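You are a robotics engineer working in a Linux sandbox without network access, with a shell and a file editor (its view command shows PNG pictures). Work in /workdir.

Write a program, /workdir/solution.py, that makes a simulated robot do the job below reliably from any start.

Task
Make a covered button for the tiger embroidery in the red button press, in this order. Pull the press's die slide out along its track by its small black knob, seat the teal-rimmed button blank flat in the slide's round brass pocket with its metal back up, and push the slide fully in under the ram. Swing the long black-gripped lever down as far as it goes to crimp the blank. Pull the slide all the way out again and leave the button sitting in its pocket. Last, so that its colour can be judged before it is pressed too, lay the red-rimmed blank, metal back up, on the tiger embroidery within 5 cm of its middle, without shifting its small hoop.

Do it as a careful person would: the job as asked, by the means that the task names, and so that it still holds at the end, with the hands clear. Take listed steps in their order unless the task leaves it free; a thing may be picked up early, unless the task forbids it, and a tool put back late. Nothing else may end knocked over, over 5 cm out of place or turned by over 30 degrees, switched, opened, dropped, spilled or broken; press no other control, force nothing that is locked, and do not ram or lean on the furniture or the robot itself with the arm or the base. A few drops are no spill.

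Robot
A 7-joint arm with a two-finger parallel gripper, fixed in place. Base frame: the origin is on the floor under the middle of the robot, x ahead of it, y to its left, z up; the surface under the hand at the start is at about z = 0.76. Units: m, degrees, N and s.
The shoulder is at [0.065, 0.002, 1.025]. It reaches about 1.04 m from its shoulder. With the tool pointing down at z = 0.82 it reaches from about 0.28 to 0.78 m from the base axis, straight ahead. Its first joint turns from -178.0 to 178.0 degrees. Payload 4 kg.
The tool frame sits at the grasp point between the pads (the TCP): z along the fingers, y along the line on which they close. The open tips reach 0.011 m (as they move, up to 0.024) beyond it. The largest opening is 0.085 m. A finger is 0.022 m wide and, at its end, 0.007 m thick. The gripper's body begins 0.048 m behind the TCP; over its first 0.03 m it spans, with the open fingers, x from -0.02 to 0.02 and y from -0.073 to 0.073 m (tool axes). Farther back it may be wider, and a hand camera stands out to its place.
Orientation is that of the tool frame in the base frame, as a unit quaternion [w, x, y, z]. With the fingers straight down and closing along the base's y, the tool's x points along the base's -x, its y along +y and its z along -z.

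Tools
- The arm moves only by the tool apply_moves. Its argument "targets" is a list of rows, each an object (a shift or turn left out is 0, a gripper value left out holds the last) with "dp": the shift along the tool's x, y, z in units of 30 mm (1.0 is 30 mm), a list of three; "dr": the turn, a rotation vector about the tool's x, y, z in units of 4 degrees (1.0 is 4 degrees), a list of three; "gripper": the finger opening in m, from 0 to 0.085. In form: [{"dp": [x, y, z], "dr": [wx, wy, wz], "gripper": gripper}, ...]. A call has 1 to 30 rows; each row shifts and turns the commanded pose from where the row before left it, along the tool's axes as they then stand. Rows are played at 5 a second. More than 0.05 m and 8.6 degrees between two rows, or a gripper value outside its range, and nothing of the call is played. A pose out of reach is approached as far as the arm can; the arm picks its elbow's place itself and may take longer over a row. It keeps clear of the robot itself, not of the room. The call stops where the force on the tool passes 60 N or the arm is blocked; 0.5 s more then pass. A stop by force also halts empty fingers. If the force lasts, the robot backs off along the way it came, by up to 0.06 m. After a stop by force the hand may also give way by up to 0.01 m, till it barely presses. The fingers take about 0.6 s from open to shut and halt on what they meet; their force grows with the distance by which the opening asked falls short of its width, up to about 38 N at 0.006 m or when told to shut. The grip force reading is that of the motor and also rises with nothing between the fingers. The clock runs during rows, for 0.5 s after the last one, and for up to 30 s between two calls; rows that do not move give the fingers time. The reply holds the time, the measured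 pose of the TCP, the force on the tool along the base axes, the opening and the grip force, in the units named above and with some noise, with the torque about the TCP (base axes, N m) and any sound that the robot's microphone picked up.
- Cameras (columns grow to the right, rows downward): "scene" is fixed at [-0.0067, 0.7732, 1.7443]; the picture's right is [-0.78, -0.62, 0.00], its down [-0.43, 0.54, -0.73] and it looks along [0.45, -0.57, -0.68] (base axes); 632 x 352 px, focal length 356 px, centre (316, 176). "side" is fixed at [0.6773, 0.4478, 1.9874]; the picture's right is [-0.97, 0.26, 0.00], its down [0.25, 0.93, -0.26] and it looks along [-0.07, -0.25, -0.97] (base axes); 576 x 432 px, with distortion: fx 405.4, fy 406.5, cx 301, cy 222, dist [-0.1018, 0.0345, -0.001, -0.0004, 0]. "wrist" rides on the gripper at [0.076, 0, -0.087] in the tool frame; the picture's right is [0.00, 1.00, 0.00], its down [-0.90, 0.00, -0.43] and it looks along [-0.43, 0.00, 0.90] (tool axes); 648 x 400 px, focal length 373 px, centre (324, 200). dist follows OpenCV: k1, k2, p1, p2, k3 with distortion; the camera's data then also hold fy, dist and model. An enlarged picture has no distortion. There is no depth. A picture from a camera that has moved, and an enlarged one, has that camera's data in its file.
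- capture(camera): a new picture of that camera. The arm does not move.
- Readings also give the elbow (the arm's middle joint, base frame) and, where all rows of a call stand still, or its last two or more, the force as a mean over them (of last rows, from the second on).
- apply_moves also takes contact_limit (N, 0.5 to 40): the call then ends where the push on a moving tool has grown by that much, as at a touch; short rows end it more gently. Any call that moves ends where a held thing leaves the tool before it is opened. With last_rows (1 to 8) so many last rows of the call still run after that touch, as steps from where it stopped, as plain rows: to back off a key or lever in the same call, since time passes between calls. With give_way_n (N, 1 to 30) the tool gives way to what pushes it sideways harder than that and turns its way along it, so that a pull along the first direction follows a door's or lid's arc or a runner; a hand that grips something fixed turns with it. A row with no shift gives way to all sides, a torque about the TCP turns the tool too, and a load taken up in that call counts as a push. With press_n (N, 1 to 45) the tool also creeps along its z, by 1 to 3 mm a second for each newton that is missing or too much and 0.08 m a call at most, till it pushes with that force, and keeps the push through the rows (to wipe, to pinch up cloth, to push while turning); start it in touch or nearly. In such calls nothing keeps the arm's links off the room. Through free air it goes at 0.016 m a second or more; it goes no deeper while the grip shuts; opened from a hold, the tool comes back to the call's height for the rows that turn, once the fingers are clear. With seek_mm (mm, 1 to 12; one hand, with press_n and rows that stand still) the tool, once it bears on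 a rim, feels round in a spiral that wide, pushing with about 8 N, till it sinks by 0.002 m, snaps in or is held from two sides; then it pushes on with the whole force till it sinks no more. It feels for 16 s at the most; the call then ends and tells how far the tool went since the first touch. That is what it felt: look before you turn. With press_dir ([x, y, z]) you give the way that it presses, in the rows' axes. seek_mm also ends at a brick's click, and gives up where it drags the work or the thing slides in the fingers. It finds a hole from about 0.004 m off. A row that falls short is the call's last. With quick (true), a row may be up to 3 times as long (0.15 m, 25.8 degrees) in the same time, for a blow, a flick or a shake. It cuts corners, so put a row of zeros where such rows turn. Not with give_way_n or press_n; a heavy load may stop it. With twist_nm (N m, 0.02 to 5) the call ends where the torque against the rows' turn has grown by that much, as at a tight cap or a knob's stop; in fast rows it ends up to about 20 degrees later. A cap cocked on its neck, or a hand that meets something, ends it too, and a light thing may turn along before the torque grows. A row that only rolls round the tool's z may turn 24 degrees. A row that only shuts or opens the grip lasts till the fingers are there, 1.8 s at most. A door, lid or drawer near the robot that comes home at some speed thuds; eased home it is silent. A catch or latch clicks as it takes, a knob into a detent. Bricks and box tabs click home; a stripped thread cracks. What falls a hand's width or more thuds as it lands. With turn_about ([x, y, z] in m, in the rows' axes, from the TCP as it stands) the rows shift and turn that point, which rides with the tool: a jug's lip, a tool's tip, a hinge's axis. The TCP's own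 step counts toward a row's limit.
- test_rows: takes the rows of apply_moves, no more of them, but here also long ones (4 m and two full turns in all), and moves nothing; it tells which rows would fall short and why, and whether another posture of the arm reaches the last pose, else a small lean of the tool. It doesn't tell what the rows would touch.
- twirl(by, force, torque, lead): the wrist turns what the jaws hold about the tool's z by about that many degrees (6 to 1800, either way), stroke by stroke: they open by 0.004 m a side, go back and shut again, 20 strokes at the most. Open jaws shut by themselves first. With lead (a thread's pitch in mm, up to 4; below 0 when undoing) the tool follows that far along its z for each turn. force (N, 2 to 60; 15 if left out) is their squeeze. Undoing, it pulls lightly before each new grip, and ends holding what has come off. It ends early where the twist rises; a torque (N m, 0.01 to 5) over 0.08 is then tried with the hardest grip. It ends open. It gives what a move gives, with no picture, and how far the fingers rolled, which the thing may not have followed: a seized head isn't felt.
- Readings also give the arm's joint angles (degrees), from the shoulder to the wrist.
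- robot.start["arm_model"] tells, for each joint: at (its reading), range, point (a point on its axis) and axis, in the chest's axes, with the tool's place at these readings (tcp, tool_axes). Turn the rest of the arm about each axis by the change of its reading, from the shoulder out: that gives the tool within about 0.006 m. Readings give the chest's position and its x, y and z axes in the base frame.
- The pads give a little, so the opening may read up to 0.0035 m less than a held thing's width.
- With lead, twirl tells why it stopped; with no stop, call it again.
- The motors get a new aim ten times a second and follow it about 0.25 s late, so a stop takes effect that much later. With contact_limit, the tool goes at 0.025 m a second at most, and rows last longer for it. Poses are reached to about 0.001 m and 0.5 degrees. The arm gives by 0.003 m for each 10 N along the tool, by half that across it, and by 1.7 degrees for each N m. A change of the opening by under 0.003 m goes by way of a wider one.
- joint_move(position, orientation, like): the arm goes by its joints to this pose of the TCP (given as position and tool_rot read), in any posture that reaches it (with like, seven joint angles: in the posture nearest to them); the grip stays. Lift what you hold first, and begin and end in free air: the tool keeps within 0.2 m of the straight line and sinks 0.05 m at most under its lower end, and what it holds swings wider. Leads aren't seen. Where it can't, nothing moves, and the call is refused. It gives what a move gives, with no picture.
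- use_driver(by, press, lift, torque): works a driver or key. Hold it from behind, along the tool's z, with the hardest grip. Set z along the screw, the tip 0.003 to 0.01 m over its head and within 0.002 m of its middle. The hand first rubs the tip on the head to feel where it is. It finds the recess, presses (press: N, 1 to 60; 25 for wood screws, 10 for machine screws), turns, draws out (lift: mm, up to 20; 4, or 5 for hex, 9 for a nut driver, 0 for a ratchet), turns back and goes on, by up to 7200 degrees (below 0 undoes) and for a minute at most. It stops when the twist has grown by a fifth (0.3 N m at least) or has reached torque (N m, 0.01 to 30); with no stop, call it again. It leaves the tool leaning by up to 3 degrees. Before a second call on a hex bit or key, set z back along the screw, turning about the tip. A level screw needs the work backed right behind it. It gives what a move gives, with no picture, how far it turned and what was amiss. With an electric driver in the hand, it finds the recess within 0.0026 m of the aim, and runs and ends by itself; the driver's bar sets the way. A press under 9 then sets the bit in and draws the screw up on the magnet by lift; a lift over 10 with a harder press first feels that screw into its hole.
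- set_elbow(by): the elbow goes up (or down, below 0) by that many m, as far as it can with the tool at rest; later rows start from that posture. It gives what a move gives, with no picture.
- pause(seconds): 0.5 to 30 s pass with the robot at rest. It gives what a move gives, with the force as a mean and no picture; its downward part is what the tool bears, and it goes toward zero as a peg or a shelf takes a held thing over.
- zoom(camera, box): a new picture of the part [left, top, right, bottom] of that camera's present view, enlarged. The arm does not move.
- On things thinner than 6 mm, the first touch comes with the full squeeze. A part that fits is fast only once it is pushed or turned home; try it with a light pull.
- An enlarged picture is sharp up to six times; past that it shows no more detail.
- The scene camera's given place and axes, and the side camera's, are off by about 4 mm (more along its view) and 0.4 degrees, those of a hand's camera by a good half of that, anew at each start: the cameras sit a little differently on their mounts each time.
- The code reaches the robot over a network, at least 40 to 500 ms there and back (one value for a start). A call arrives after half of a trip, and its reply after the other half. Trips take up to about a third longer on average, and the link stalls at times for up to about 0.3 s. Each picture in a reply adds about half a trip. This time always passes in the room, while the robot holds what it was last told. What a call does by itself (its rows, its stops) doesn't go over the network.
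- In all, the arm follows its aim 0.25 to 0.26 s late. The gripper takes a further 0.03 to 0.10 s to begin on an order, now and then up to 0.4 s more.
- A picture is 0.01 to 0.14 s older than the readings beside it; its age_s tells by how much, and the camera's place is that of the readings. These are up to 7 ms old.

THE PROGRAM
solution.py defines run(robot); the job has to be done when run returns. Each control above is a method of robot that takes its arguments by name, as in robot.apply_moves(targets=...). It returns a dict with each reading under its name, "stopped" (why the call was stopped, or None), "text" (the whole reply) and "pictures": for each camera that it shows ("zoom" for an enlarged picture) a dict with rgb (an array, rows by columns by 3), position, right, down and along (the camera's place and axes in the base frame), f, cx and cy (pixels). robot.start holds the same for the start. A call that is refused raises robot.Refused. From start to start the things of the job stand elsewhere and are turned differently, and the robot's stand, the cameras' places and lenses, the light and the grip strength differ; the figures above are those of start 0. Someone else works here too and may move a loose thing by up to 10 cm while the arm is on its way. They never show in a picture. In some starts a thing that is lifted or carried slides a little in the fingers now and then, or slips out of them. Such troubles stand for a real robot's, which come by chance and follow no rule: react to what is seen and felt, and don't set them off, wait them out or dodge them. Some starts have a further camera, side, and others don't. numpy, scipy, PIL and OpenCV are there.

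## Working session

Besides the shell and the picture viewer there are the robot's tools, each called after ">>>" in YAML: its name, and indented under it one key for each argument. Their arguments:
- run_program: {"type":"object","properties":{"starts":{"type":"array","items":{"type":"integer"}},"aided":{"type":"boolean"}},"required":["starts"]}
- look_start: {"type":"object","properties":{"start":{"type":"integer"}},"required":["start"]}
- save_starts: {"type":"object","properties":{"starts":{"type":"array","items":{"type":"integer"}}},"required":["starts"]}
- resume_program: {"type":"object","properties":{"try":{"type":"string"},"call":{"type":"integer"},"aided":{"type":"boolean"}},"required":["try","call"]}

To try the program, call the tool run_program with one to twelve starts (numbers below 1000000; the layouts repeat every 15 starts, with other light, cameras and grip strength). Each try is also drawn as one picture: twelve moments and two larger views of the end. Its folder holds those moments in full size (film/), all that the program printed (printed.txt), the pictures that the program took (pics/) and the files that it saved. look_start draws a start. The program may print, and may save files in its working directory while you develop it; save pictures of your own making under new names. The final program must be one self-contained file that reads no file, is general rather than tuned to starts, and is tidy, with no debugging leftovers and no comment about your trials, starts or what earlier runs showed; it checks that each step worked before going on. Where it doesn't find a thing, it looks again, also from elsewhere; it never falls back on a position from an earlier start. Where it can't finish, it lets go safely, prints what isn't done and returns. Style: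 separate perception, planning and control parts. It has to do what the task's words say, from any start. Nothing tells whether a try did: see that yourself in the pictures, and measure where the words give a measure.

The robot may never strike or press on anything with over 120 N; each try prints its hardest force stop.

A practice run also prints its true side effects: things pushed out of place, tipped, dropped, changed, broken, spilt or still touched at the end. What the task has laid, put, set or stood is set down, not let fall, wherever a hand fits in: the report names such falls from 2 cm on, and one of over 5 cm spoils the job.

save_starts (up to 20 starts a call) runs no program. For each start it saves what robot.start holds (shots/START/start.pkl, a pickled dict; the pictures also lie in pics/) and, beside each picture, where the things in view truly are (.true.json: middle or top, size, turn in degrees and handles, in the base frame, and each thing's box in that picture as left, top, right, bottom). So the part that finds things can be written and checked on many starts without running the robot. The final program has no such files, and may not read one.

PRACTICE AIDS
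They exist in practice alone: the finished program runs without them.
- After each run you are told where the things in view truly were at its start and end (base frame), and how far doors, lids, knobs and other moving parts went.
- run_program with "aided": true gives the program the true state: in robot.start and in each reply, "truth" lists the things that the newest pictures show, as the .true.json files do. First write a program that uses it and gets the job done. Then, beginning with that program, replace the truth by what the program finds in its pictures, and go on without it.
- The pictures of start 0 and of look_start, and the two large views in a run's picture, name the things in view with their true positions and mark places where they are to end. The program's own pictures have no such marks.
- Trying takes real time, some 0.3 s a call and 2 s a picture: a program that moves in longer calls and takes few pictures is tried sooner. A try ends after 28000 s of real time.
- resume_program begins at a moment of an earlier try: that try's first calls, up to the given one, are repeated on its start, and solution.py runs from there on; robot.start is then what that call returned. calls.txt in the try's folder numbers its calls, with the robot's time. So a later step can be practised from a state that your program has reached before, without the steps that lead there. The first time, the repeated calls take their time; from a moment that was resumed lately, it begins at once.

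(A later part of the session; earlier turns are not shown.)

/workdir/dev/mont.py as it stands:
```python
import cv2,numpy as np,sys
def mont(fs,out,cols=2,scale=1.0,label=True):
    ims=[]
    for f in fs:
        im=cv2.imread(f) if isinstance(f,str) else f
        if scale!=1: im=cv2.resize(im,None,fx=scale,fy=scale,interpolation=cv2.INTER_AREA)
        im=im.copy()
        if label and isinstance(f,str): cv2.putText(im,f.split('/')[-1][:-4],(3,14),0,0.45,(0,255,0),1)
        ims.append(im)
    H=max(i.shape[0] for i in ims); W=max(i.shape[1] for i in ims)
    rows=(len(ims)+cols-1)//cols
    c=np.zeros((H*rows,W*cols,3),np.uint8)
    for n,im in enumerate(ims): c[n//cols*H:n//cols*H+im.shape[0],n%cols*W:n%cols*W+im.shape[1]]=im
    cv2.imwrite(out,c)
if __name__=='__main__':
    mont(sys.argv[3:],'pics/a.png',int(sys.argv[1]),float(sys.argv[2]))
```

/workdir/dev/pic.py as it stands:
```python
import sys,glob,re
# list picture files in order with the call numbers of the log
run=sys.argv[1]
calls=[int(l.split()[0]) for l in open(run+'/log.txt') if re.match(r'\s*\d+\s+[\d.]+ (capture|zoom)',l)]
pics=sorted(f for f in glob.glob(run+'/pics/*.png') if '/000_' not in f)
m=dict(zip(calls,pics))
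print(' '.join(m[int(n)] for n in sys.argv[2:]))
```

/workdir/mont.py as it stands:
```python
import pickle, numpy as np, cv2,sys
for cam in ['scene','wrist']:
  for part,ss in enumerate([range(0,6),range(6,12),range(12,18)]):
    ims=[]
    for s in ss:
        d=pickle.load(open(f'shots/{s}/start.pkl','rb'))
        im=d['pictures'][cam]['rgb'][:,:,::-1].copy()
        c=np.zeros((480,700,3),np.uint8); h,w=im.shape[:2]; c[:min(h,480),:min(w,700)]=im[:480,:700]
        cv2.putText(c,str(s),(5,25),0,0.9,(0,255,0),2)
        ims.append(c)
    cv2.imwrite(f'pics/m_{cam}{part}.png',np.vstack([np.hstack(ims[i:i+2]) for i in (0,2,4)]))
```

>>> run_program:
  starts: [85,87,89,90,91,93]
  aided: true

```text
start 85: the program ran to its end; ended at 654 s after 368 calls; force stops 0; side effects: button blank teal was dropped, not set down; button blank red was dropped, not set down; picture: runs/033_start85/film.png
truly, at the start (base frame, m): die slide middle [0.799, -0.14, 0.78], slid to 0.0 (shut 0.0, open 0.08); button blank middle [0.332, -0.119, 0.767], turned 79.0 degrees; press die top [0.81, -0.14, 0.784], turned -90.0 degrees; press lever middle [0.837, -0.174, 0.984], turned to -0.0 degrees (shut 0.0, open 90.0); button blank middle [0.324, 0.165, 0.767], turned 104.0 degrees; tiger embroidery hoop middle [0.533, 0.398, 0.767], turned -4.0 degrees; floss cone middle [0.515, 0.03, 0.824], turned -90.0 degrees; practice hoop middle [0.54, 0.202, 0.765], turned -70.0 degrees
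truly, at the end (base frame, m): die slide middle [0.719, -0.14, 0.78], slid to 0.08 (shut 0.0, open 0.08); button blank middle [0.73, -0.139, 0.793], turned 81.0 degrees; press die top [0.73, -0.14, 0.784], turned -90.0 degrees; press lever middle [0.837, -0.174, 0.984], turned to -0.0 degrees (shut 0.0, open 90.0); button blank middle [0.546, 0.383, 0.779], turned -31.0 degrees; tiger embroidery hoop middle [0.533, 0.398, 0.767], turned -5.0 degrees; parked thread middle [0.499, 0.381, 0.776]; parked thread middle [0.496, 0.378, 0.773]; parked thread middle [0.488, 0.384, 0.774]; parked thread middle [0.485, 0.383, 0.773]; parked thread middle [0.488, 0.398, 0.772]; linen cloth middle [0.499, 0.374, 0.763]; parked thread middle [0.578, 0.358, 0.772]; parked thread middle [0.581, 0.36, 0.772]; parked thread middle [0.581, 0.361, 0.772]; parked thread middle [0.557, 0.427, 0.772]
truly, parts that move: die slide slides from 0 (shut) to 80 (open) mm: 0 at the start, 0 to 80 on the way, 80 at the end; press lever turns from 0 (shut) to 90 (open) degrees: -0 at the start, -0 to 84.5 on the way, -0 at the end; press ram slides from -1 (shut) to 31 (open) mm: 0 at the start, 0 to 28.2 on the way, -0 at the end; winder chuck turns from 0 (shut) to 360 (open) degrees: 0 at the start, 0 to 0 on the way, 0 at the end; winder crank turns from 0 (shut) to 360 (open) degrees: 0 at the start, 0 to 0 on the way, 0 at the end; bobbin box lid turns from 0 (shut) to 100 (open) degrees: -0 at the start, -0 to -0 on the way, -0 at the end; practice hoop screw turns from -360 (shut) to 0 (open) degrees: 0 at the start, 0 to 0 on the way, 0 at the end; hoop thumb screw turns from -360 (shut) to 360 (open) degrees: -0 at the start, -0 to -0 on the way, -0 at the end
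Setback (seat the teal blank in the pocket): the arm has no way to a bare place.
Setback (lay the red blank on the embroidery): the fingers met something beside the blank.

start 87: the program ran to its end; ended at 545 s after 315 calls; force stops 0; side effects: button blank red was dropped, not set down; button blank teal was dropped, not set down; button blank was let fall 13 cm into its place; picture: runs/033_start87/film.png
truly, at the start (base frame, m): die slide middle [0.799, -0.14, 0.78], slid to 0.0 (shut 0.0, open 0.08); button blank middle [0.271, -0.037, 0.767], turned -136.0 degrees; press die top [0.81, -0.14, 0.784], turned -90.0 degrees; press lever middle [0.837, -0.174, 0.984], turned to -0.0 degrees (shut 0.0, open 90.0); button blank middle [0.382, 0.188, 0.767], turned 10.0 degrees; tiger embroidery hoop middle [0.56, 0.431, 0.767], turned -132.0 degrees; floss cone middle [0.515, 0.03, 0.824], turned -90.0 degrees; winder chuck middle [0.515, -0.08, 0.806], turned to 0.0 degrees (shut 0.0, open 360.0); winder crank middle [0.484, -0.18, 0.823], turned to 0.0 degrees (shut 0.0, open 360.0); empty spool middle [0.615, 0.0, 0.78], turned -90.0 degrees
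truly, at the end (base frame, m): die slide middle [0.719, -0.14, 0.78], slid to 0.08 (shut 0.0, open 0.08); button blank middle [0.729, -0.141, 0.793], turned 132.0 degrees; press die top [0.73, -0.14, 0.784], turned -90.0 degrees; press lever middle [0.837, -0.174, 0.984], turned to -0.0 degrees (shut 0.0, open 90.0); button blank middle [0.537, 0.425, 0.779], turned 1.0 degrees; tiger embroidery hoop middle [0.56, 0.431, 0.767], turned -132.0 degrees; parked thread middle [0.564, 0.391, 0.772]; parked thread middle [0.559, 0.384, 0.77]; parked thread middle [0.564, 0.371, 0.769]; parked thread middle [0.5, 0.416, 0.772]; parked thread middle [0.501, 0.415, 0.772]; parked thread middle [0.501, 0.42, 0.772]; parked thread middle [0.597, 0.407, 0.773]; parked thread middle [0.597, 0.408, 0.773]; parked thread middle [0.567, 0.469, 0.776]; parked thread middle [0.565, 0.474, 0.773]
truly, parts that move: die slide slides from 0 (shut) to 80 (open) mm: 0 at the start, 0 to 80 on the way, 80 at the end; press lever turns from 0 (shut) to 90 (open) degrees: -0 at the start, -0 to 84.5 on the way, -0 at the end; winder chuck turns from 0 (shut) to 360 (open) degrees: 0 at the start, 0 to 0 on the way, 0 at the end; winder crank turns from 0 (shut) to 360 (open) degrees: 0 at the start, 0 to 0 on the way, 0 at the end; press ram slides from -1 (shut) to 31 (open) mm: 0 at the start, 0 to 28.2 on the way, 0 at the end; practice hoop screw turns from -360 (shut) to 0 (open) degrees: 0 at the start, 0 to 0 on the way, 0 at the end; bobbin box lid turns from 0 (shut) to 100 (open) degrees: -0 at the start, -0 to -0 on the way, -0 at the end; hoop thumb screw turns from -360 (shut) to 360 (open) degrees: -0 at the start, -0 to -0 on the way, -0 at the end

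start 89: the program ran to its end; ended at 751 s after 358 calls; force stops 0; side effects: button blank red was dropped, not set down; button blank teal was dropped, not set down; button blank was let fall 12 cm into its place; picture: runs/033_start89/film.png
truly, at the start (base frame, m): die slide middle [0.502, -0.699, 0.78], slid to 0.0 (shut 0.0, open 0.08); button blank middle [0.155, -0.319, 0.767], turned 166.0 degrees; press die top [0.509, -0.707, 0.784], turned -135.0 degrees; press lever middle [0.504, -0.75, 0.984], turned to -0.0 degrees (shut 0.0, open 90.0); button blank middle [0.388, -0.106, 0.767], turned -27.0 degrees; tiger embroidery hoop middle [0.769, 0.166, 0.767], turned -139.0 degrees; winder crank middle [0.25, -0.505, 0.823], turned to 0.0 degrees (shut 0.0, open 360.0); winder chuck middle [0.343, -0.456, 0.806], turned to 0.0 degrees (shut 0.0, open 360.0); floss cone middle [0.421, -0.378, 0.824], turned -135.0 degrees
truly, at the end (base frame, m): die slide middle [0.445, -0.643, 0.78], slid to 0.08 (shut 0.0, open 0.08); button blank middle [0.453, -0.65, 0.793], turned 10.0 degrees; press die top [0.453, -0.65, 0.784], turned -135.0 degrees; press lever middle [0.504, -0.75, 0.984], turned to -0.0 degrees (shut 0.0, open 90.0); button blank middle [0.747, 0.163, 0.779], turned -152.0 degrees; tiger embroidery hoop middle [0.77, 0.167, 0.767], turned -138.0 degrees; parked thread middle [0.709, 0.157, 0.772]; parked thread middle [0.71, 0.155, 0.77]; parked thread middle [0.774, 0.129, 0.772]; parked thread middle [0.71, 0.162, 0.77]; parked thread middle [0.765, 0.121, 0.77]; parked thread middle [0.768, 0.112, 0.77]; parked thread middle [0.806, 0.142, 0.774]; parked thread middle [0.805, 0.141, 0.773]; parked thread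 middle [0.781, 0.204, 0.776]; parked thread middle [0.78, 0.208, 0.773]
truly, parts that move: die slide slides from 0 (shut) to 80 (open) mm: 0 at the start, 0 to 80 on the way, 80 at the end; press lever turns from 0 (shut) to 90 (open) degrees: -0 at the start, -0 to 84.6 on the way, -0 at the end; winder crank turns from 0 (shut) to 360 (open) degrees: 0 at the start, 0 to 0 on the way, 0 at the end; winder chuck turns from 0 (shut) to 360 (open) degrees: 0 at the start, 0 to 0 on the way, 0 at the end; press ram slides from -1 (shut) to 31 (open) mm: 0 at the start, 0 to 28.2 on the way, 0 at the end; hoop thumb screw turns from -360 (shut) to 360 (open) degrees: -0 at the start, -0 to -0 on the way, -0 at the end; practice hoop screw turns from -360 (shut) to 0 (open) degrees: 0 at the start, 0 to 0 on the way, 0 at the end

start 90: the program ran to its end; ended at 574 s after 327 calls; force stops 0; side effects: button blank teal was dropped, not set down; button blank red was dropped, not set down; picture: runs/033_start90/film.png
truly, at the start (base frame, m): die slide middle [0.849, 0.01, 0.78], slid to 0.0 (shut 0.0, open 0.08); button blank middle [0.306, 0.126, 0.767], turned 133.0 degrees; press die top [0.86, 0.01, 0.784], turned -90.0 degrees; press lever middle [0.887, -0.024, 0.984], turned to -0.0 degrees (shut 0.0, open 90.0); button blank middle [0.365, 0.408, 0.767], turned 71.0 degrees; tiger embroidery hoop middle [0.613, 0.565, 0.767], turned 10.0 degrees
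truly, at the end (base frame, m): die slide middle [0.769, 0.01, 0.78], slid to 0.0797 (shut 0.0, open 0.08); button blank middle [0.78, 0.009, 0.793], turned -157.0 degrees; press die top [0.78, 0.01, 0.784], turned -90.0 degrees; press lever middle [0.887, -0.024, 0.984], turned to -0.0 degrees (shut 0.0, open 90.0); button blank middle [0.632, 0.558, 0.779], turned 79.0 degrees; tiger embroidery hoop middle [0.613, 0.565, 0.767], turned 10.0 degrees; parked thread middle [0.587, 0.536, 0.779]; parked thread middle [0.578, 0.535, 0.774]; parked thread middle [0.573, 0.539, 0.773]; parked thread middle [0.565, 0.54, 0.774]; parked thread middle [0.569, 0.553, 0.773]; linen cloth middle [0.586, 0.532, 0.764]; parked thread middle [0.667, 0.538, 0.772]; parked thread middle [0.67, 0.54, 0.773]; parked thread middle [0.669, 0.542, 0.772]; parked thread middle [0.628, 0.599, 0.772]
truly, parts that move: die slide slides from 0 (shut) to 80 (open) mm: 0 at the start, 0 to 80 on the way, 79.7 at the end; press lever turns from 0 (shut) to 90 (open) degrees: -0 at the start, -0 to 84.6 on the way, -0 at the end; winder crank turns from 0 (shut) to 360 (open) degrees: 0 at the start, 0 to 0 on the way, 0 at the end; winder chuck turns from 0 (shut) to 360 (open) degrees: 0 at the start, 0 to 0 on the way, 0 at the end; press ram slides from -1 (shut) to 31 (open) mm: 0 at the start, 0 to 28.2 on the way, 0 at the end; bobbin box lid turns from 0 (shut) to 100 (open) degrees: -0 at the start, -0 to -0 on the way, -0 at the end; practice hoop screw turns from -360 (shut) to 0 (open) degrees: 0 at the start, 0 to 0 on the way, 0 at the end; hoop thumb screw turns from -360 (shut) to 360 (open) degrees: -0 at the start, -0 to -0 on the way, 0 at the end

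start 91: the program ran to its end; ended at 769 s after 360 calls; force stops 0; side effects: button blank red was dropped, not set down; button blank teal was dropped, not set down; button blank was let fall 13 cm into its place; picture: runs/033_start91/film.png
truly, at the start (base frame, m): die slide middle [0.799, -0.19, 0.78], slid to 0.0 (shut 0.0, open 0.08); button blank middle [0.354, -0.164, 0.767], turned -90.0 degrees; press die top [0.81, -0.19, 0.784], turned -90.0 degrees; press lever middle [0.837, -0.224, 0.984], turned to -0.0 degrees (shut 0.0, open 90.0); button blank middle [0.394, 0.126, 0.767], turned -161.0 degrees; tiger embroidery hoop middle [0.614, 0.551, 0.767], turned -90.0 degrees; floss cone middle [0.515, -0.02, 0.824], turned -90.0 degrees; practice hoop middle [0.54, 0.152, 0.765], turned -70.0 degrees; winder chuck middle [0.515, -0.13, 0.806], turned to 0.0 degrees (shut 0.0, open 360.0)
truly, at the end (base frame, m): die slide middle [0.719, -0.19, 0.78], slid to 0.08 (shut 0.0, open 0.08); button blank middle [0.729, -0.189, 0.793], turned 141.0 degrees; press die top [0.73, -0.19, 0.784], turned -90.0 degrees; press lever middle [0.837, -0.224, 0.984], turned to -0.0 degrees (shut 0.0, open 90.0); button blank middle [0.601, 0.535, 0.779], turned 5.0 degrees; tiger embroidery hoop middle [0.611, 0.552, 0.767], turned -90.0 degrees; parked thread middle [0.58, 0.497, 0.777]; parked thread middle [0.575, 0.503, 0.773]; parked thread middle [0.579, 0.494, 0.772]; parked thread middle [0.642, 0.531, 0.772]; parked thread middle [0.642, 0.518, 0.77]; parked thread middle [0.591, 0.585, 0.776]; parked thread middle [0.653, 0.51, 0.769]; parked thread middle [0.552, 0.568, 0.771]; parked thread middle [0.587, 0.587, 0.773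]; parked thread middle [0.654, 0.56, 0.771]
truly, parts that move: die slide slides from 0 (shut) to 80 (open) mm: 0 at the start, 0 to 80 on the way, 80 at the end; press lever turns from 0 (shut) to 90 (open) degrees: -0 at the start, -0 to 84.6 on the way, -0 at the end; winder chuck turns from 0 (shut) to 360 (open) degrees: 0 at the start, 0 to 0 on the way, 0 at the end; press ram slides from -1 (shut) to 31 (open) mm: 0 at the start, 0 to 28.2 on the way, 0 at the end; winder crank turns from 0 (shut) to 360 (open) degrees: 0 at the start, 0 to 0 on the way, 0 at the end; hoop thumb screw turns from -360 (shut) to 360 (open) degrees: -0 at the start, -0 to -0 on the way, -0 at the end; practice hoop screw turns from -360 (shut) to 0 (open) degrees: 0 at the start, 0 to 0 on the way, 0 at the end

start 93: the program ran to its end; ended at 506 s after 282 calls; force stops 1, the hardest at 60 N; side effects: button blank teal was dropped, not set down; press lever was not taken as far as it goes; picture: runs/033_start93/film.png
truly, at the start (base frame, m): die slide middle [0.466, -0.735, 0.78], slid to 0.0 (shut 0.0, open 0.08); button blank middle [0.14, -0.305, 0.767], turned 88.0 degrees; press die top [0.474, -0.742, 0.784], turned -135.0 degrees; press lever middle [0.469, -0.785, 0.984], turned to -0.0 degrees (shut 0.0, open 90.0); button blank middle [0.322, -0.309, 0.767], turned -68.0 degrees; tiger embroidery hoop middle [0.687, 0.019, 0.767], turned 12.0 degrees; floss cone middle [0.385, -0.414, 0.824], turned -135.0 degrees; winder chuck middle [0.308, -0.491, 0.806], turned to 0.0 degrees (shut 0.0, open 360.0); winder crank middle [0.215, -0.54, 0.823], turned to 0.0 degrees (shut 0.0, open 360.0)
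truly, at the end (base frame, m): die slide middle [0.41, -0.678, 0.78], slid to 0.08 (shut 0.0, open 0.08); button blank middle [0.318, -0.563, 0.767], turned 71.0 degrees; press die top [0.417, -0.686, 0.784], turned -135.0 degrees; press lever middle [0.469, -0.785, 0.984], turned to -0.0 degrees (shut 0.0, open 90.0); button blank middle [0.322, -0.309, 0.767], turned -68.0 degrees; tiger embroidery hoop middle [0.687, 0.019, 0.767], turned 12.0 degrees; winder chuck middle [0.308, -0.491, 0.806], turned to 0.0 degrees (shut 0.0, open 360.0); winder crank middle [0.215, -0.54, 0.823], turned to 0.0 degrees (shut 0.0, open 360.0); floss cone middle [0.385, -0.414, 0.824], turned -135.0 degrees; empty spool middle [0.435, -0.505, 0.78], turned -135.0 degrees; empty spool middle [0.477, -0.484, 0.78], turned -135.0 degrees; press ram middle [0.474, -0.742, 0.874], slid to 0.0 (shut -0.001, open 0.031); button blank middle [0.499, -0.555, 0.767], turned -55.0 degrees; thread offcut middle [0.53, -0.474, 0.76]; floss bobbin middle [0.601, -0.467, 0.763], turned -150.0 degrees; practice hoop middle [0.524, -0.31, 0.765], turned -115.0 degrees
truly, parts that move: die slide slides from 0 (shut) to 80 (open) mm: 0 at the start, 0 to 80 on the way, 80 at the end; press lever turns from 0 (shut) to 90 (open) degrees: -0 at the start, -0 to -0 on the way, -0 at the end; winder chuck turns from 0 (shut) to 360 (open) degrees: 0 at the start, 0 to 0 on the way, 0 at the end; winder crank turns from 0 (shut) to 360 (open) degrees: 0 at the start, 0 to 0 on the way, 0 at the end; press ram slides from -1 (shut) to 31 (open) mm: 0 at the start, 0 to 0 on the way, 0 at the end; bobbin box lid turns from 0 (shut) to 100 (open) degrees: -0 at the start, -0 to -0 on the way, -0 at the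 end; practice hoop screw turns from -360 (shut) to 0 (open) degrees: 0 at the start, 0 to 0 on the way, 0 at the end
Setback (seat the teal blank in the pocket): the fingers missed the teal blank.
Setback (seat the teal blank in the pocket): the fingers met something beside the blank.
Setback (seat the teal blank in the pocket): the fingers met something beside the blank.
Setback (seat the teal blank in the pocket): the teal blank is not where it was seen.
Setback (seat the teal blank in the pocket): the fingers missed the teal blank.
Setback (seat the teal blank in the pocket): the fingers missed the teal blank.
Setback (seat the teal blank in the pocket): the fingers met something beside the blank.
Not done: seat the teal blank in the pocket.
Not done: push the slide in.
Not done: crimp the blank.
Not done: pull the slide out again.
Not done: lay the red blank on the embroidery.
```

```bash
cd /workdir && awk '/FORCED DROP/{n++} n>=3' runs/033_start93/log.txt | grep -v "berth_at\|fit_press\|held \[\|spot_faces teal \[\]" | sed 's/; but \[322.*//' | cut -c1-200 | grep -v "apply_m {'n': 1} " | head -110
```

```text
   FORCED DROP
>> Setback (seat the teal blank in the pocket): forced.
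127 204.3 apply_m {'n': 5} [ 351.4 -619.2  990.2] F [0.7, -0.9, -1.0] o 0.0398 0.2 
128 205.5 apply_m {'n': 1, 'g': 0.085} [ 351.5 -619.2  990.1] F [0.0, 0.0, 0.3] o 0.0852 0.1 
       route ('cost 0.00', None, 'option', [3], 'heading -20') 0.4s q [ -43.2   55.5   70.6   54.1  -62.9   85.8 -132.1]
129 208.5 apply_m {'n': 10} [ 237.9 -584.   962.4] F [-0.1, -1.0, -0.7] o 0.0852 0.0 
130 208.5 capture {} [ 237.9 -584.   962.4] F [-0.1, -1.0, -0.7] o 0.0852 0.0 
      truth but [319, -563, 767]
       spot_blanks teal [[ 317.9 -562.9  769. ]]
131 208.5 zoom {'box': [301, 95, 460, 194]} [ 237.9 -584.   962.4] F [-0.1, -1.0, -0.7] o 0.0852 0.0 
      truth but [319, -563, 767]
       find_blank teal Blank[ 317.2 -563.   771. ] tilt 0.6
       grounded Blank[ 318.5 -563.1  769. ] tilt 0.0
       route ('cost 0.00', None, 'option', [0], 'heading 119') 0.0s q [-50.8  50.4  65.3  69.2 -59.7  85.9 -89.7]
132 214.9 apply_m {'n': 26} [ 334.8 -593.   996.9] F [-0.4, 0.3, 0.1] o 0.0852 0.0 
133 214.9 capture {} [ 334.8 -593.   996.9] F [-0.4, 0.3, 0.1] o 0.0852 0.0 
      truth but [319, -563, 767]
       spot_blanks teal [[ 318.8 -562.6  769. ]]
134 214.9 zoom {'box': [249, 156, 391, 244]} [ 334.8 -593.   996.9] F [-0.4, 0.3, 0.1] o 0.0852 0.0 
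      truth but [319, -563, 767]
       find_blank teal Blank[ 318.6 -562.5  766.2] tilt 1.1
       grounded Blank[ 319.  -563.2  769. ] tilt 0.0
135 216.7 apply_m {'n': 1, 'g': 0.04} [ 334.9 -592.9  997. ] F [-0.2, -0.7, -0.1] o 0.0403 0.0 
       costs -180:55.9 -165:75.0 -150:89.7 -135:94.1 -119:93.7 -105:82.8 -89:69.2 -75:50.5 -59:35.0 -45:22.5 -30:30.9 -15:49.2 0:63.5 15:80.7 30:89.2 45:93.3 59:90.7 75:80.4 90:56.2 105:39.5 120:25.6 
       route ('cost 0.00', None, 'option', [27], 'heading -45') 4.3s q [-47.1  47.5  47.2  53.4 -36.2  80.8  23. ]
136 227.0 apply_m {'n': 28} [ 319.  -561.1  830.4] F [-0.4, 0.2, 0.4] o 0.0403 0.0 
137 227.0 zoom {'box': [205, 109, 433, 249]} [ 319.  -561.1  830.4] F [-0.4, 0.2, 0.4] o 0.0403 0.0 
      truth but [319, -563, 767]
       find_blank teal Blank[ 318.7 -562.5  769.5] tilt 0.6
       grounded Blank[ 319.  -562.8  769. ] tilt 0.0
138 228.0 apply_m {'n': 1, 'g': 0.04} [ 319.5 -560.8  830.7] F [0.3, 0.6, 0.6] o 0.0403 0.0 
139 230.0 apply_m {'contact_limit': 4, 'n': 7} [ 316.  -561.9  799.7] F [0.2, 0.7, 0.8] o 0.0403 0.0 
141 232.3 apply_m {'contact_limit': 3, 'n': 5} [ 317.2 -560.4  786.7] F [-0.2, 0.2, 0.0] o 0.0403 0.0 
143 234.1 apply_m {'n': 1, 'g': 0.0} [ 317.1 -561.5  786.5] F [0.2, 0.0, 0.4] o 0.0284 40.8 
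144 234.1 zoom {'box': [229, 201, 420, 319]} [ 317.1 -561.5  786.5] F [0.2, 0.0, 0.4] o 0.0284 40.8 
      truth but [319, -563, 768]
       find_blank teal None
>> Setback (seat the teal blank in the pocket): the fingers missed the teal blank.
145 235.3 apply_m {'n': 1, 'g': 0.04} [ 317.  -561.5  786.6] F [-0.7, 0.5, 0.5] o 0.0404 0.1 
146 238.1 apply_m {'n': 11} [ 309.  -551.7  930. ] F [0.8, 0.3, 0.5] o 0.0404 0.1 
147 239.2 apply_m {'n': 1, 'g': 0.085} [ 308.5 -551.9  930. ] F [-0.4, 0.3, 0.5] o 0.0853 0.0 
       route ('cost 0.00', None, 'option', [0], 'heading 30') 0.0s q [ -33.7   51.9   72.3   81.7  -63.1   74.2 -115.7]
148 243.4 apply_m {'n': 18} [ 288.3 -580.6  998.5] F [0.0, -0.5, -0.2] o 0.0853 0.1 
149 243.4 capture {} [ 288.3 -580.6  998.5] F [0.0, -0.5, -0.2] o 0.0853 0.1 
      truth but [319, -563, 767]
       spot_blanks teal [[ 316.9 -563.6  769. ]]
150 243.4 zoom {'box': [252, 155, 394, 243]} [ 288.3 -580.6  998.5] F [0.0, -0.5, -0.2] o 0.0853 0.1 
      truth but [319, -563, 767]
       find_blank teal Blank[ 316.9 -564.1  773.8] tilt 1.0
       grounded Blank[ 318.1 -563.5  769. ] tilt 0.0
151 245.2 apply_m {'n': 1, 'g': 0.04} [ 288.4 -580.5  998.2] F [0.0, 0.2, -0.1] o 0.0396 0.1 
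       costs -180:57.8 -165:81.5 -150:92.3 -135:98.0 -119:100.8 -105:92.2 -89:78.0 -75:59.2 -59:53.0 -45:58.1 -30:48.1 -15:54.1 0:71.5 15:83.3 30:94.8 45:95.2 59:92.8 75:80.6 90:57.3 105:40.2 120:26.4
       route ('cost 1.86', None, 'option', [57], 'heading 105') 8.5s q [-43.7  54.7  64.5  46.6 -39.   94.4 -64.7]
152 258.4 apply_m {'n': 20} [ 317.8 -565.8  830.2] F [0.4, 0.7, 0.7] o 0.0396 0.0 
153 258.4 zoom {'box': [208, 111, 435, 251]} [ 317.8 -565.8  830.2] F [0.4, 0.7, 0.7] o 0.0396 0.0 
      truth but [319, -563, 767]
       find_blank teal Blank[ 318.7 -562.7  768.6] tilt 1.1
       grounded Blank[ 318.8 -563.   769. ] tilt 0.0
154 259.4 apply_m {'n': 1, 'g': 0.04} [ 317.5 -566.   830.3] F [-0.2, -0.4, 0.1] o 0.0396 0.0 
155 261.4 apply_m {'contact_limit': 4, 'n': 7} [ 320.4 -565.1  800.4] F [0.7, 0.1, 0.3] o 0.0396 0.1 
159 265.2 apply_m {'contact_limit': 3, 'n': 5} [ 319.8 -564.1  793.5] F [0.1, 0.3, 1.0] o 0.0396 0.1 stopped in row 4: TOUCH's line, as far alo
160 266.2 apply_m {'contact_limit': 4, 'n': 2} [ 319.6 -568.2  799. ] F [-0.2, -0.2, 0.0] o 0.0396 0.1 
162 268.5 apply_m {'contact_limit': 3, 'n': 5} [ 320.2 -567.7  792.6] F [0.6, 0.8, 1.1] o 0.0396 0.1 stopped in row 5: TOUCH's line, as far alo
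>> Setback (seat the teal blank in the pocket): the fingers met something beside the blank.
163 271.9 apply_m {'n': 10} [ 321.2 -578.8  908. ] F [0.0, -0.9, 0.2] o 0.0396 0.1 
164 273.1 apply_m {'n': 1, 'g': 0.085} [ 321.7 -578.2  907.9] F [0.4, -0.6, 0.4] o 0.0847 0.1 
       route ('cost 1.10', array([-64.6,  14.8,   0.1,  79.3,  -0. ,  86. ,  94.1]), 'option', [0], 'heading -151') 0.9s q [-66.1  74.   31.6   3.  -33.7 117.9  -8.2]
165 274.7 apply_m {'n': 10} [ 321.6 -578.2  908. ] F [-0.1, 0.7, -0.2] o 0.0847 0.1 
166 280.6 joint_m {} [ 241.6 -380.  1100.1] F [0.0, -0.1, -0.5] o 0.0847 0.0 
167 283.4 apply_m {'n': 10} [ 346.7 -545.2  997.6] F [0.0, 1.1, 0.6] o 0.0847 0.1 
168 283.4 capture {} [ 346.7 -545.2  997.6] F [0.0, 1.1, 0.6] o 0.0847 0.1 
      truth but [319, -563, 767]
       spot_blanks teal [[ 319.8 -562.2  769. ]]
169 283.4 zoom {'box': [253, 155, 395, 242]} [ 346.7 -545.2  997.6] F [0.0, 1.1, 0.6] o 0.0847 0.1 
      truth but [319, -563, 767]
       find_blank teal Blank[ 319.  -562.7  768.8] tilt 2.0
       grounded Blank[ 319.  -562.7  769. ] tilt 0.0
170 285.2 apply_m {'n': 1, 'g': 0.04} [ 346.9 -545.   997.4] F [-0.1, -0.3, 0.2] o 0.0406 0.0 
       costs -180:59.4 -165:81.9 -150:93.7 -135:97.8 -119:98.3 -105:88.2 -89:74.1 -75:53.4 -59:48.4 -45:55.8 -30:47.9 -15:54.0 0:71.1 15:85.1 30:95.1 45:94.4 59:92.3 75:82.3 90:74.4 105:86.7 120:36.6 
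       route ('cost 0.00', None, 'option', [31], 'heading -25') 7.1s q [-67.3  46.4   0.1  45.8  -9.9  88.8  97.5]
171 299.1 apply_m {'n': 30} [ 325.7 -558.2  949.5] F [0.2, 0.2, 0.6] o 0.0406 0.1 
172 302.4 apply_m {'n': 14} [ 318.1 -562.9  831.5] F [0.2, 0.8, -0.6] o 0.0406 0.0 
173 302.4 zoom {'box': [211, 106, 438, 247]} [ 318.1 -562.9  831.5] F [0.2, 0.8, -0.6] o 0.0406 0.0 
      truth but [319, -563, 767]
       find_blank teal Blank[ 318.1 -562.4  769.7] tilt 0.9
       grounded Blank[ 318.5 -562.6  769. ] tilt 0.0
174 303.5 apply_m {'n': 1, 'g': 0.04} [ 318.1 -562.9  832.1] F [-0.2, 0.4, 0.2] o 0.0406 0.0 
175 305.4 apply_m {'contact_limit': 4, 'n': 7} [ 316.7 -562.3  800.4] F [0.1, 0.0, 0.3] o 0.0406 0.0 
176 306.9 apply_m {'contact_limit': 3, 'n': 5} [ 317.6 -562.2  793. ] F [0.7, -0.1, -0.3] o 0.0406 0.1 stopped in row 4: TOUCH's line, as far alo
177 307.9 apply_m {'contact_limit': 4, 'n': 2} [ 313.  -559.6  801.6] F [0.6, 0.0, -0.6] o 0.0406 0.0 
181 311.5 apply_m {'contact_limit': 3, 'n': 5} [ 314.7 -560.2  796.5] F [-0.2, -0.7, 1.0] o 0.0408 0.1 stopped in row 3: TOUCH's line, as far alo
>> Setback (seat the teal blank in the pocket): the fingers met something beside the blank.
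182 314.1 apply_m {'n': 10} [ 303.3 -556.1  929.5] F [0.3, 0.4, 0.9] o 0.0405 0.1 
183 315.3 apply_m {'n': 1, 'g': 0.085} [ 302.7 -555.8  929.4] F [0.1, 0.2, -0.4] o 0.0853 0.1 
       route ('cost 0.00', None, 'option', [0], 'heading -20') 0.0s q [ -49.    43.2   44.1   76.6  -45.5   67.4 -105.3]
184 317.9 apply_m {'n': 10} [ 197.4 -516.5  962.8] F [0.7, -0.8, 0.6] o 0.0853 0.2 
185 317.9 capture {} [ 197.4 -516.5  962.8] F [0.7, -0.8, 0.6] o 0.0853 0.2 
      truth but [319, -563, 767]
       spot_blanks teal [[ 318.5 -563.4  769. ]]
186 317.9 zoom {'box': [251, 161, 392, 248]} [ 197.4 -516.5  962.8] F [0.7, -0.8, 0.6] o 0.0853 0.2 
      truth but [319, -563, 767]
       find_blank teal None
187 317.9 zoom {'box': [254, 156, 391, 241]} [ 197.4 -516.5  962.8] F [0.7, -0.8, 0.6] o 0.0853 0.2 
      truth but [319, -563, 767]
       find_blank teal None
       route ('cost 0.00', None, 'option', [0], 'heading -20') 0.0s q [-55.4  34.2  45.3  85.9 -40.6  69.6 -91.1]
188 321.3 apply_m {'n': 10} [  91.  -478.5 1091.3] F [0.3, -0.2, -0.6] o 0.0853 0.0 
189 321.3 capture {} [  91.  -478.5 1091.3] F [0.3, -0.2, -0.6] o 0.0853 0.0 
      truth but [319, -563, 767]
       spot_blanks teal [[ 316.8 -562.1  769. ]]
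```

```bash
cd /workdir && python3 dev/mont.py 3 0.7 $(python3 dev/pic.py runs/033_start93 133 137 144 168 185 186); grep -n -B3 -A6 "passed 60\|force" runs/033_start93/log.txt | grep -v "forced\|truth" | grep -B4 -A4 "60 N\|passed" | cut -c1-260; grep -A4 "^16[345] " runs/033_start93/calls.txt | head
```

```text
--
131- 60  98.3 apply_m {'n': 1} [ 223.5 -415.1  808.1] F [0.5, -0.1, 0.1] o 0.0402 0.0 
132- 61 100.5 apply_m {'contact_limit': 3, 'n': 8} [ 223.6 -413.3  786.2] F [-0.2, -1.1, -0.7] o 0.0402 0.1 
133- 62 101.3 apply_m {'n': 1} [ 223.9 -414.3  786.4] F [-0.1, 0.6, -0.3] o 0.0408 0.0 
134: 63 102.2 apply_m {'n': 1, 'g': 0.0} [ 223.  -414.1  788.2] F [-2.5, 0.7, 4.4] o 0.0285 40.8 stopped in row 1: the force on the tool passed its limit at 60 N (the readings are from after the stop); the commanded pose is now
135- 64 103.7 apply_m {'n': 5} [ 225.1 -414.3  829.7] F [0.0, 0.4, 0.3] o 0.0284 0.1 
136-       route ('cost 0.00', None, 'option', [104], 'heading 45') 0.1s q [-57.4  35.8  37.1 118.  -67.2  48.2 -52.7]
137- 65 109.2 apply_m {'n': 23} [ 195.9 -347.7  804.2] F [0.4, -0.3, 0.2] o 0.0284 0.0 
138- 66 111.9 apply_m {'contact_limit': 2.5, 'n': 15} [ 197.6 -348.8  780.7] F [1.0, 0.1, 0.2] o 0.0284 0.1 stopped in row 11: TOUCH's line, as far al
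163 271.9 s apply_moves
164 273.1 s apply_moves
165 274.7 s apply_moves
166 280.6 s joint_move
167 283.4 s apply_moves
168 283.4 s capture
169 283.9 s zoom
```

View /workdir/pics/a.png

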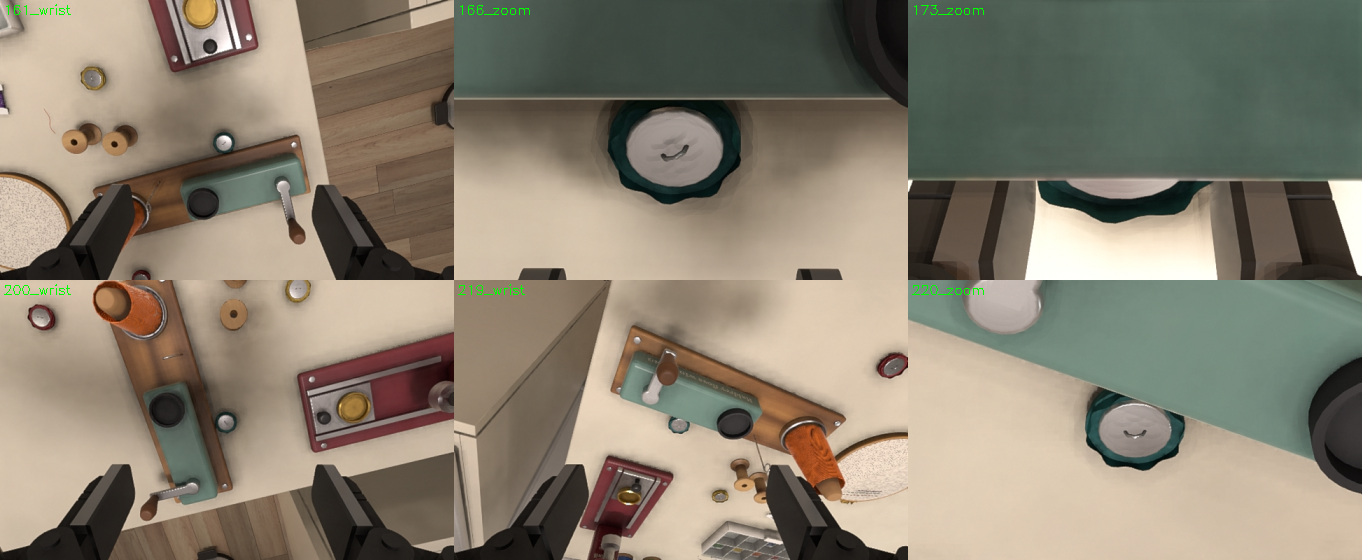

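```bash
cd /workdir && sed -n '/^ 50 /,/^ 72 /p' runs/033_start93/log.txt | sed 's/; but \[322.*//' | cut -c1-260; python3 dev/mont.py 2 1 $(python3 dev/pic.py runs/033_start93 $(sed -n '/^ 50 /,/^ 63 /p' runs/033_start93/log.txt | awk '/capture|zoom/{print $1}' | tail -2)); echo; grep -B14 "no way to a bare" runs/033_start85/log.txt | cut -c1-200
```

```text
 50  84.8 zoom {'box': [255, 156, 393, 241]} [ 252.2 -425.1  998.4] F [0.9, 0.1, -0.4] o 0.0854 0.1 
      truth but [229, -415, 762] t180
       find_blank teal None
       spot_faces teal [[ 230.1 -415.8  769. ]]
 51  84.8 zoom {'box': [279, 190, 421, 277]} [ 252.2 -425.1  998.4] F [0.9, 0.1, -0.4] o 0.0854 0.1 
      truth but [229, -415, 762] t180
       find_face teal Blank[ 229.4 -415.9  760. ] tilt 180.0
       route ('cost 0.00', None, 'option', [0], 'heading 69') 0.0s q [-17.1  18.1  44.5 105.   10.8  46.5 -60.1]
 52  88.2 apply_m {'n': 10} [ 240.6 -387.4 1008. ] F [0.0, -1.0, -0.7] o 0.0854 0.2 
 53  88.2 capture {} [ 240.6 -387.4 1008. ] F [0.0, -1.0, -0.7] o 0.0854 0.2 
      truth but [229, -415, 762] t180
       spot_blanks teal []
 54  88.2 zoom {'box': [254, 156, 392, 241]} [ 240.6 -387.4 1008. ] F [0.0, -1.0, -0.7] o 0.0854 0.2 
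      truth but [229, -415, 762] t180
       find_blank teal None
       spot_faces teal [[ 228.7 -415.8  769. ]]
 55  88.2 zoom {'box': [255, 156, 393, 241]} [ 240.6 -387.4 1008. ] F [0.0, -1.0, -0.7] o 0.0854 0.2 
      truth but [229, -415, 762] t180
       find_face teal Blank[ 229.2 -416.1  760. ] tilt 180.0
 56  90.2 apply_m {'n': 1, 'g': 0.04} [ 240.6 -387.4 1008. ] F [-1.1, -0.1, 0.0] o 0.0408 0.0 
       costs -180:22.9 -165:18.3 -150:12.9 -135:5.1 -119:2.8 -105:1.7 -89:0.7 -75:0.5 -59:1.2 -45:0.7 -30:0.8 -15:0.3 0:0.4 15:0.8 30:2.3 45:4.7 59:11.4 75:17.7 90:22.1 105:24.2 120:23.1 135:22.1 150:23.2 165:24.7
       route ('cost 0.00', None, 'option', [33], 'heading -15') 0.0s q [-10.9  11.9  46.2 109.8  16.4  48.5 -65.3]
 57  95.2 apply_m {'n': 20} [ 224.  -414.2  831.9] F [0.5, 0.1, -0.6] o 0.0408 0.2 
 58  96.8 apply_m {'contact_limit': 4, 'n': 5} [ 223.3 -413.7  807.8] F [-0.6, 1.1, 0.4] o 0.0401 0.0 
 59  97.5 apply_m {'n': 1} [ 223.4 -415.   809.3] F [-0.1, -1.5, -1.1] o 0.0409 0.1 
 60  98.3 apply_m {'n': 1} [ 223.5 -415.1  808.1] F [0.5, -0.1, 0.1] o 0.0402 0.0 
 61 100.5 apply_m {'contact_limit': 3, 'n': 8} [ 223.6 -413.3  786.2] F [-0.2, -1.1, -0.7] o 0.0402 0.1 
 62 101.3 apply_m {'n': 1} [ 223.9 -414.3  786.4] F [-0.1, 0.6, -0.3] o 0.0408 0.0 
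 63 102.2 apply_m {'n': 1, 'g': 0.0} [ 223.  -414.1  788.2] F [-2.5, 0.7, 4.4] o 0.0285 40.8 stopped in row 1: the force on the tool passed its limit at 60 N (the readings are from after the stop); the commanded pose is now
 64 103.7 apply_m {'n': 5} [ 225.1 -414.3  829.7] F [0.0, 0.4, 0.3] o 0.0284 0.1 
       route ('cost 0.00', None, 'option', [104], 'heading 45') 0.1s q [-57.4  35.8  37.1 118.  -67.2  48.2 -52.7]
 65 109.2 apply_m {'n': 23} [ 195.9 -347.7  804.2] F [0.4, -0.3, 0.2] o 0.0284 0.0 
 66 111.9 apply_m {'contact_limit': 2.5, 'n': 15} [ 197.6 -348.8  780.7] F [1.0, 0.1, 0.2] o 0.0284 0.1 stopped in row 11: TOUCH's line, as far al
 67 112.9 apply_m {'n': 1, 'g': 0.04} [ 197.4 -348.7  780.7] F [-0.1, -0.2, -0.1] o 0.04 0.0 
 68 114.5 apply_m {'n': 5} [ 197.5 -348.4  826.4] F [-0.3, -0.1, 0.4] o 0.04 0.0 
 69 115.7 apply_m {'n': 1, 'g': 0.085} [ 197.7 -348.4  826.3] F [0.4, 1.2, 0.1] o 0.0851 0.1 
       route ('cost 0.00', None, 'option', [0], 'heading 70') 0.0s q [  14.3   70.7   58.7  123.2   10.5   28.1 -116.8]
 70 118.7 apply_m {'n': 12} [ 207.9 -319.7  998.7] F [-0.5, 0.2, 0.9] o 0.0851 0.1 
 71 118.7 capture {} [ 207.9 -319.7  998.7] F [-0.5, 0.2, 0.9] o 0.0851 0.1 
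      truth but [230, -416, 766] t157
       spot_blanks teal []
 72 118.7 zoom {'box': [254, 155, 392, 240]} [ 207.9 -319.7  998.7] F [-0.5, 0.2, 0.9] o 0.0851 0.1 

 67 120.9 apply_m {'n': 1} [ 372.1 -113.5  809.1] F [-1.0, -0.4, 0.0] o 0.0405 0.1 
 68 123.2 apply_m {'contact_limit': 3, 'n': 8} [ 372.6 -114.1  786.3] F [-0.2, -0.4, 1.1] o 0.0405 0.1 
 69 124.0 apply_m {'n': 1} [ 372.6 -114.1  786.3] F [-0.4, -0.5, 0.6] o 0.0405 0.1 
 70 124.8 apply_m {'n': 1} [ 372.8 -113.   786.2] F [0.1, 0.1, -0.1] o 0.0405 0.1 
 71 125.8 apply_m {'n': 1, 'g': 0.0} [ 372.8 -113.5  787. ] F [-1.6, -2.1, 3.3] o 0.0288 30.3 
 72 127.5 apply_m {'n': 5} [ 372.5 -113.1  831.7] F [0.7, -0.7, 0.3] o 0.0288 30.3 
       route ('cost 1.20', array([ 29.7,  14.7,  58.6,  85.9, -12.6,  86.4, -51.3]), 'option', [151], 'heading 100') 3.9s q [105.9 -35.8 138.5 123.8  -0.2  34.9 -73.1]
 73 134.6 apply_m {'n': 12} [ 431.2 -132.5 1100. ] F [-0.4, 0.2, 0.2] o 0.0288 29.3 
       route ('cost 1.16', array([ 11.1,  11.5,  34.7,  85.4,  -6.5,  85.2, -86.6]), 'option', [90], 'heading 70') 4.4s q [103.1 -18.6 129.4  86.3  -9.7  84.9 -81.8] BARRED 1
 74 141.3 apply_m {'n': 10} [ 431.3 -131.8 1099.1] F [0.9, -0.2, -0.6] o 0.0288 29.8 
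       route ('cost 1.21', array([ 46.4,  19.4,  75. ,  86.3, -18.7,  88.5, -82. ]), 'option', [102], 'heading 70') 6.2s q [103.1 -18.5 129.3  86.6  -9.7  84.8 -81.8] BARRED 2
 75 149.1 apply_m {'n': 10} [ 431.3 -131.8 1100.3] F [-0.3, -0.4, -0.3] o 0.0288 29.2 
       route ('cost 1.16', array([  20. ,   11.3,   35.2,   85.6,   -6.5,   85.1, -124.9]), 'option', [101], 'heading 40') 3.8s q [103.  -18.5 129.1  86.4  -9.7  84.9 -81.9] BARRED 3
 76 155.7 apply_m {'n': 10} [ 430.3 -131.5 1099.1] F [1.0, 0.3, -0.3] o 0.0288 29.5 
>> Setback (seat the teal blank in the pocket): the arm has no way to a bare place.
```

View /workdir/pics/a.png

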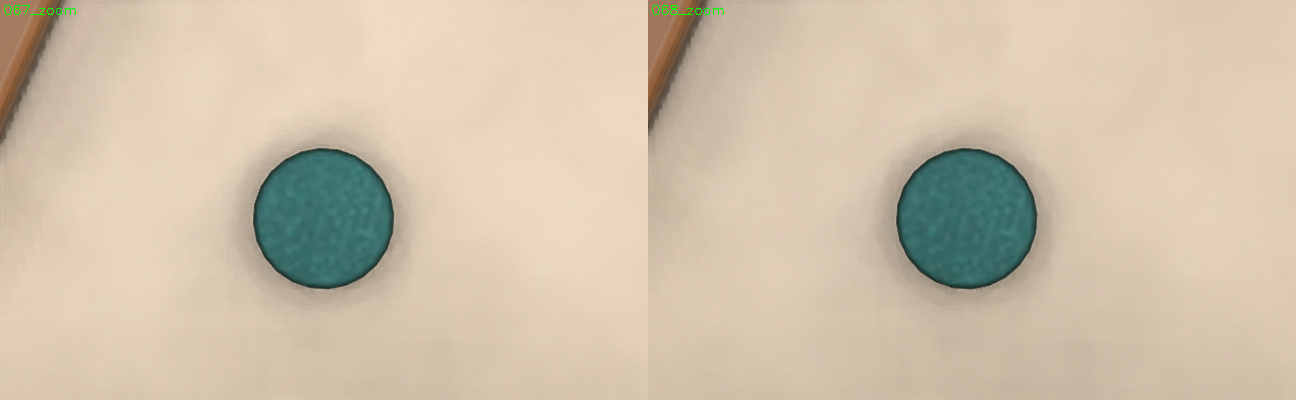

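```bash
cd /workdir && grep -h "joint_m {}" runs/0*/log.txt | awk '{print $(NF-1)}' | cut -c1-5 | sort | uniq -c; grep -B2 "joint_m {}.* o 0.02" runs/0*/log.txt | cut -c1-230 | head -20; grep -h BARRED runs/033*/log.txt | cut -c1-200
```

```text
      6 ('hea
      1 0.027
      4 0.028
     21 0.039
     13 0.04
     43 0.040
      2 0.084
     30 0.085
runs/032_start78/log.txt-       route ('cost 1.06', array([-13. ,  10.7,   0.1,  84.6,  -0. ,  84.7,  73.3]), 'option', [123], 'heading -120') 4.4s q [  7.2  50.    5.7  75.3  15.3  36.  135.1]
runs/032_start78/log.txt-227 404.8 apply_m {'n': 20} [ 448.8  -10.8 1101.5] F [-0.8, -0.6, -0.2] o 0.0283 39.2 
runs/032_start78/log.txt:228 408.6 joint_m {} [ 441.6  -87.  1100.4] F [-0.4, 0.5, -1.4] o 0.0283 39.8 
--
runs/033_start89/log.txt-       route ('cost 1.23', array([ -63.3,   14.6,    0.1,   79.5,   -0. ,   85.9, -161.7]), 'option', [0], 'heading -45') 0.3s q [-64.9  71.5 -61.8  48.3  71.   88.8  67. ]
runs/033_start89/log.txt-155 330.2 apply_m {'n': 12} [ 287.9 -344.3 1099.9] F [-0.1, -0.9, 0.0] o 0.0286 36.9 
runs/033_start89/log.txt:156 342.4 joint_m {} [ 250.1 -374.7 1100. ] F [0.3, 0.4, 0.5] o 0.0286 36.4 
--
runs/033_start90/log.txt-       route ('cost 1.20', array([ 92.8,  17.1,  51.6,  81.9, -13.4,  87.4,  58. ]), 'option', [165], 'heading -80') 9.5s q [ 41.7  62.9 -10.7  47.6  -5.1  89.3 -37.5]
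runs/033_start90/log.txt-219 373.3 apply_m {'n': 12} [ 298.8  333.5 1102. ] F [-0.4, -0.1, -0.2] o 0.028 36.8 
runs/033_start90/log.txt:220 379.1 joint_m {} [ 290.7  343.3 1100.2] F [-1.3, 0.0, -0.2] o 0.028 37.0 
--
runs/033_start91/log.txt-       route ('cost 1.26', array([  6.7,  11.7,  34.4,  85.1,  -6.6,  85.3, -77.4]), 'option', [45], 'heading 75') 6.4s q [100.1 -83.5  76.9 133.4  98.7  86.5 110.4]
runs/033_start91/log.txt-117 274.4 apply_m {'n': 12} [ 413.2 -174.8 1101.2] F [1.8, 1.0, -0.1] o 0.0285 38.4 
runs/033_start91/log.txt:118 286.4 joint_m {} [ 428.9 -135.5 1099.8] F [-0.5, -0.1, 0.3] o 0.0285 38.7 
--
runs/033_start91/log.txt-       route ('cost 1.05', array([48.1, 13. ,  0.1, 81.6, -0. , 85.4, 72.1]), 'option', [16], 'heading -60') 7.9s q [ 55.5  58.9   5.7  52.8  17.8  55.  118.3]
runs/033_start91/log.txt-303 652.9 apply_m {'n': 20} [ 333.3  300.8 1100.8] F [-0.7, -0.4, -1.5] o 0.027 38.6 
runs/033_start91/log.txt:304 655.7 joint_m {} [ 331.7  303.5 1100. ] F [0.3, 0.1, -0.3] o 0.027 38.5 
       route ('cost 1.16', array([ 11.1,  11.5,  34.7,  85.4,  -6.5,  85.2, -86.6]), 'option', [90], 'heading 70') 4.4s q [103.1 -18.6 129.4  86.3  -9.7  84.9 -81.8] BARRED 1
       route ('cost 1.21', array([ 46.4,  19.4,  75. ,  86.3, -18.7,  88.5, -82. ]), 'option', [102], 'heading 70') 6.2s q [103.1 -18.5 129.3  86.6  -9.7  84.8 -81.8] BARRED 2
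       route ('cost 1.16', array([  20. ,   11.3,   35.2,   85.6,   -6.5,   85.1, -124.9]), 'option', [101], 'heading 40') 3.8s q [103.  -18.5 129.1  86.4  -9.7  84.9 -81.9] BARRED 3
       route ('cost 0.20', None, 'option', [229], 'heading 90') 1.1s q [129.1 -29.7 107.2  82.9  43.4 106.2  40.8] BARRED 1
       route ('cost 1.31', None, 'option', [144], 'heading 40') 0.8s q [-39.7  15.    0.6  83.8  23.4  86.2  77.5] BARRED 1
```

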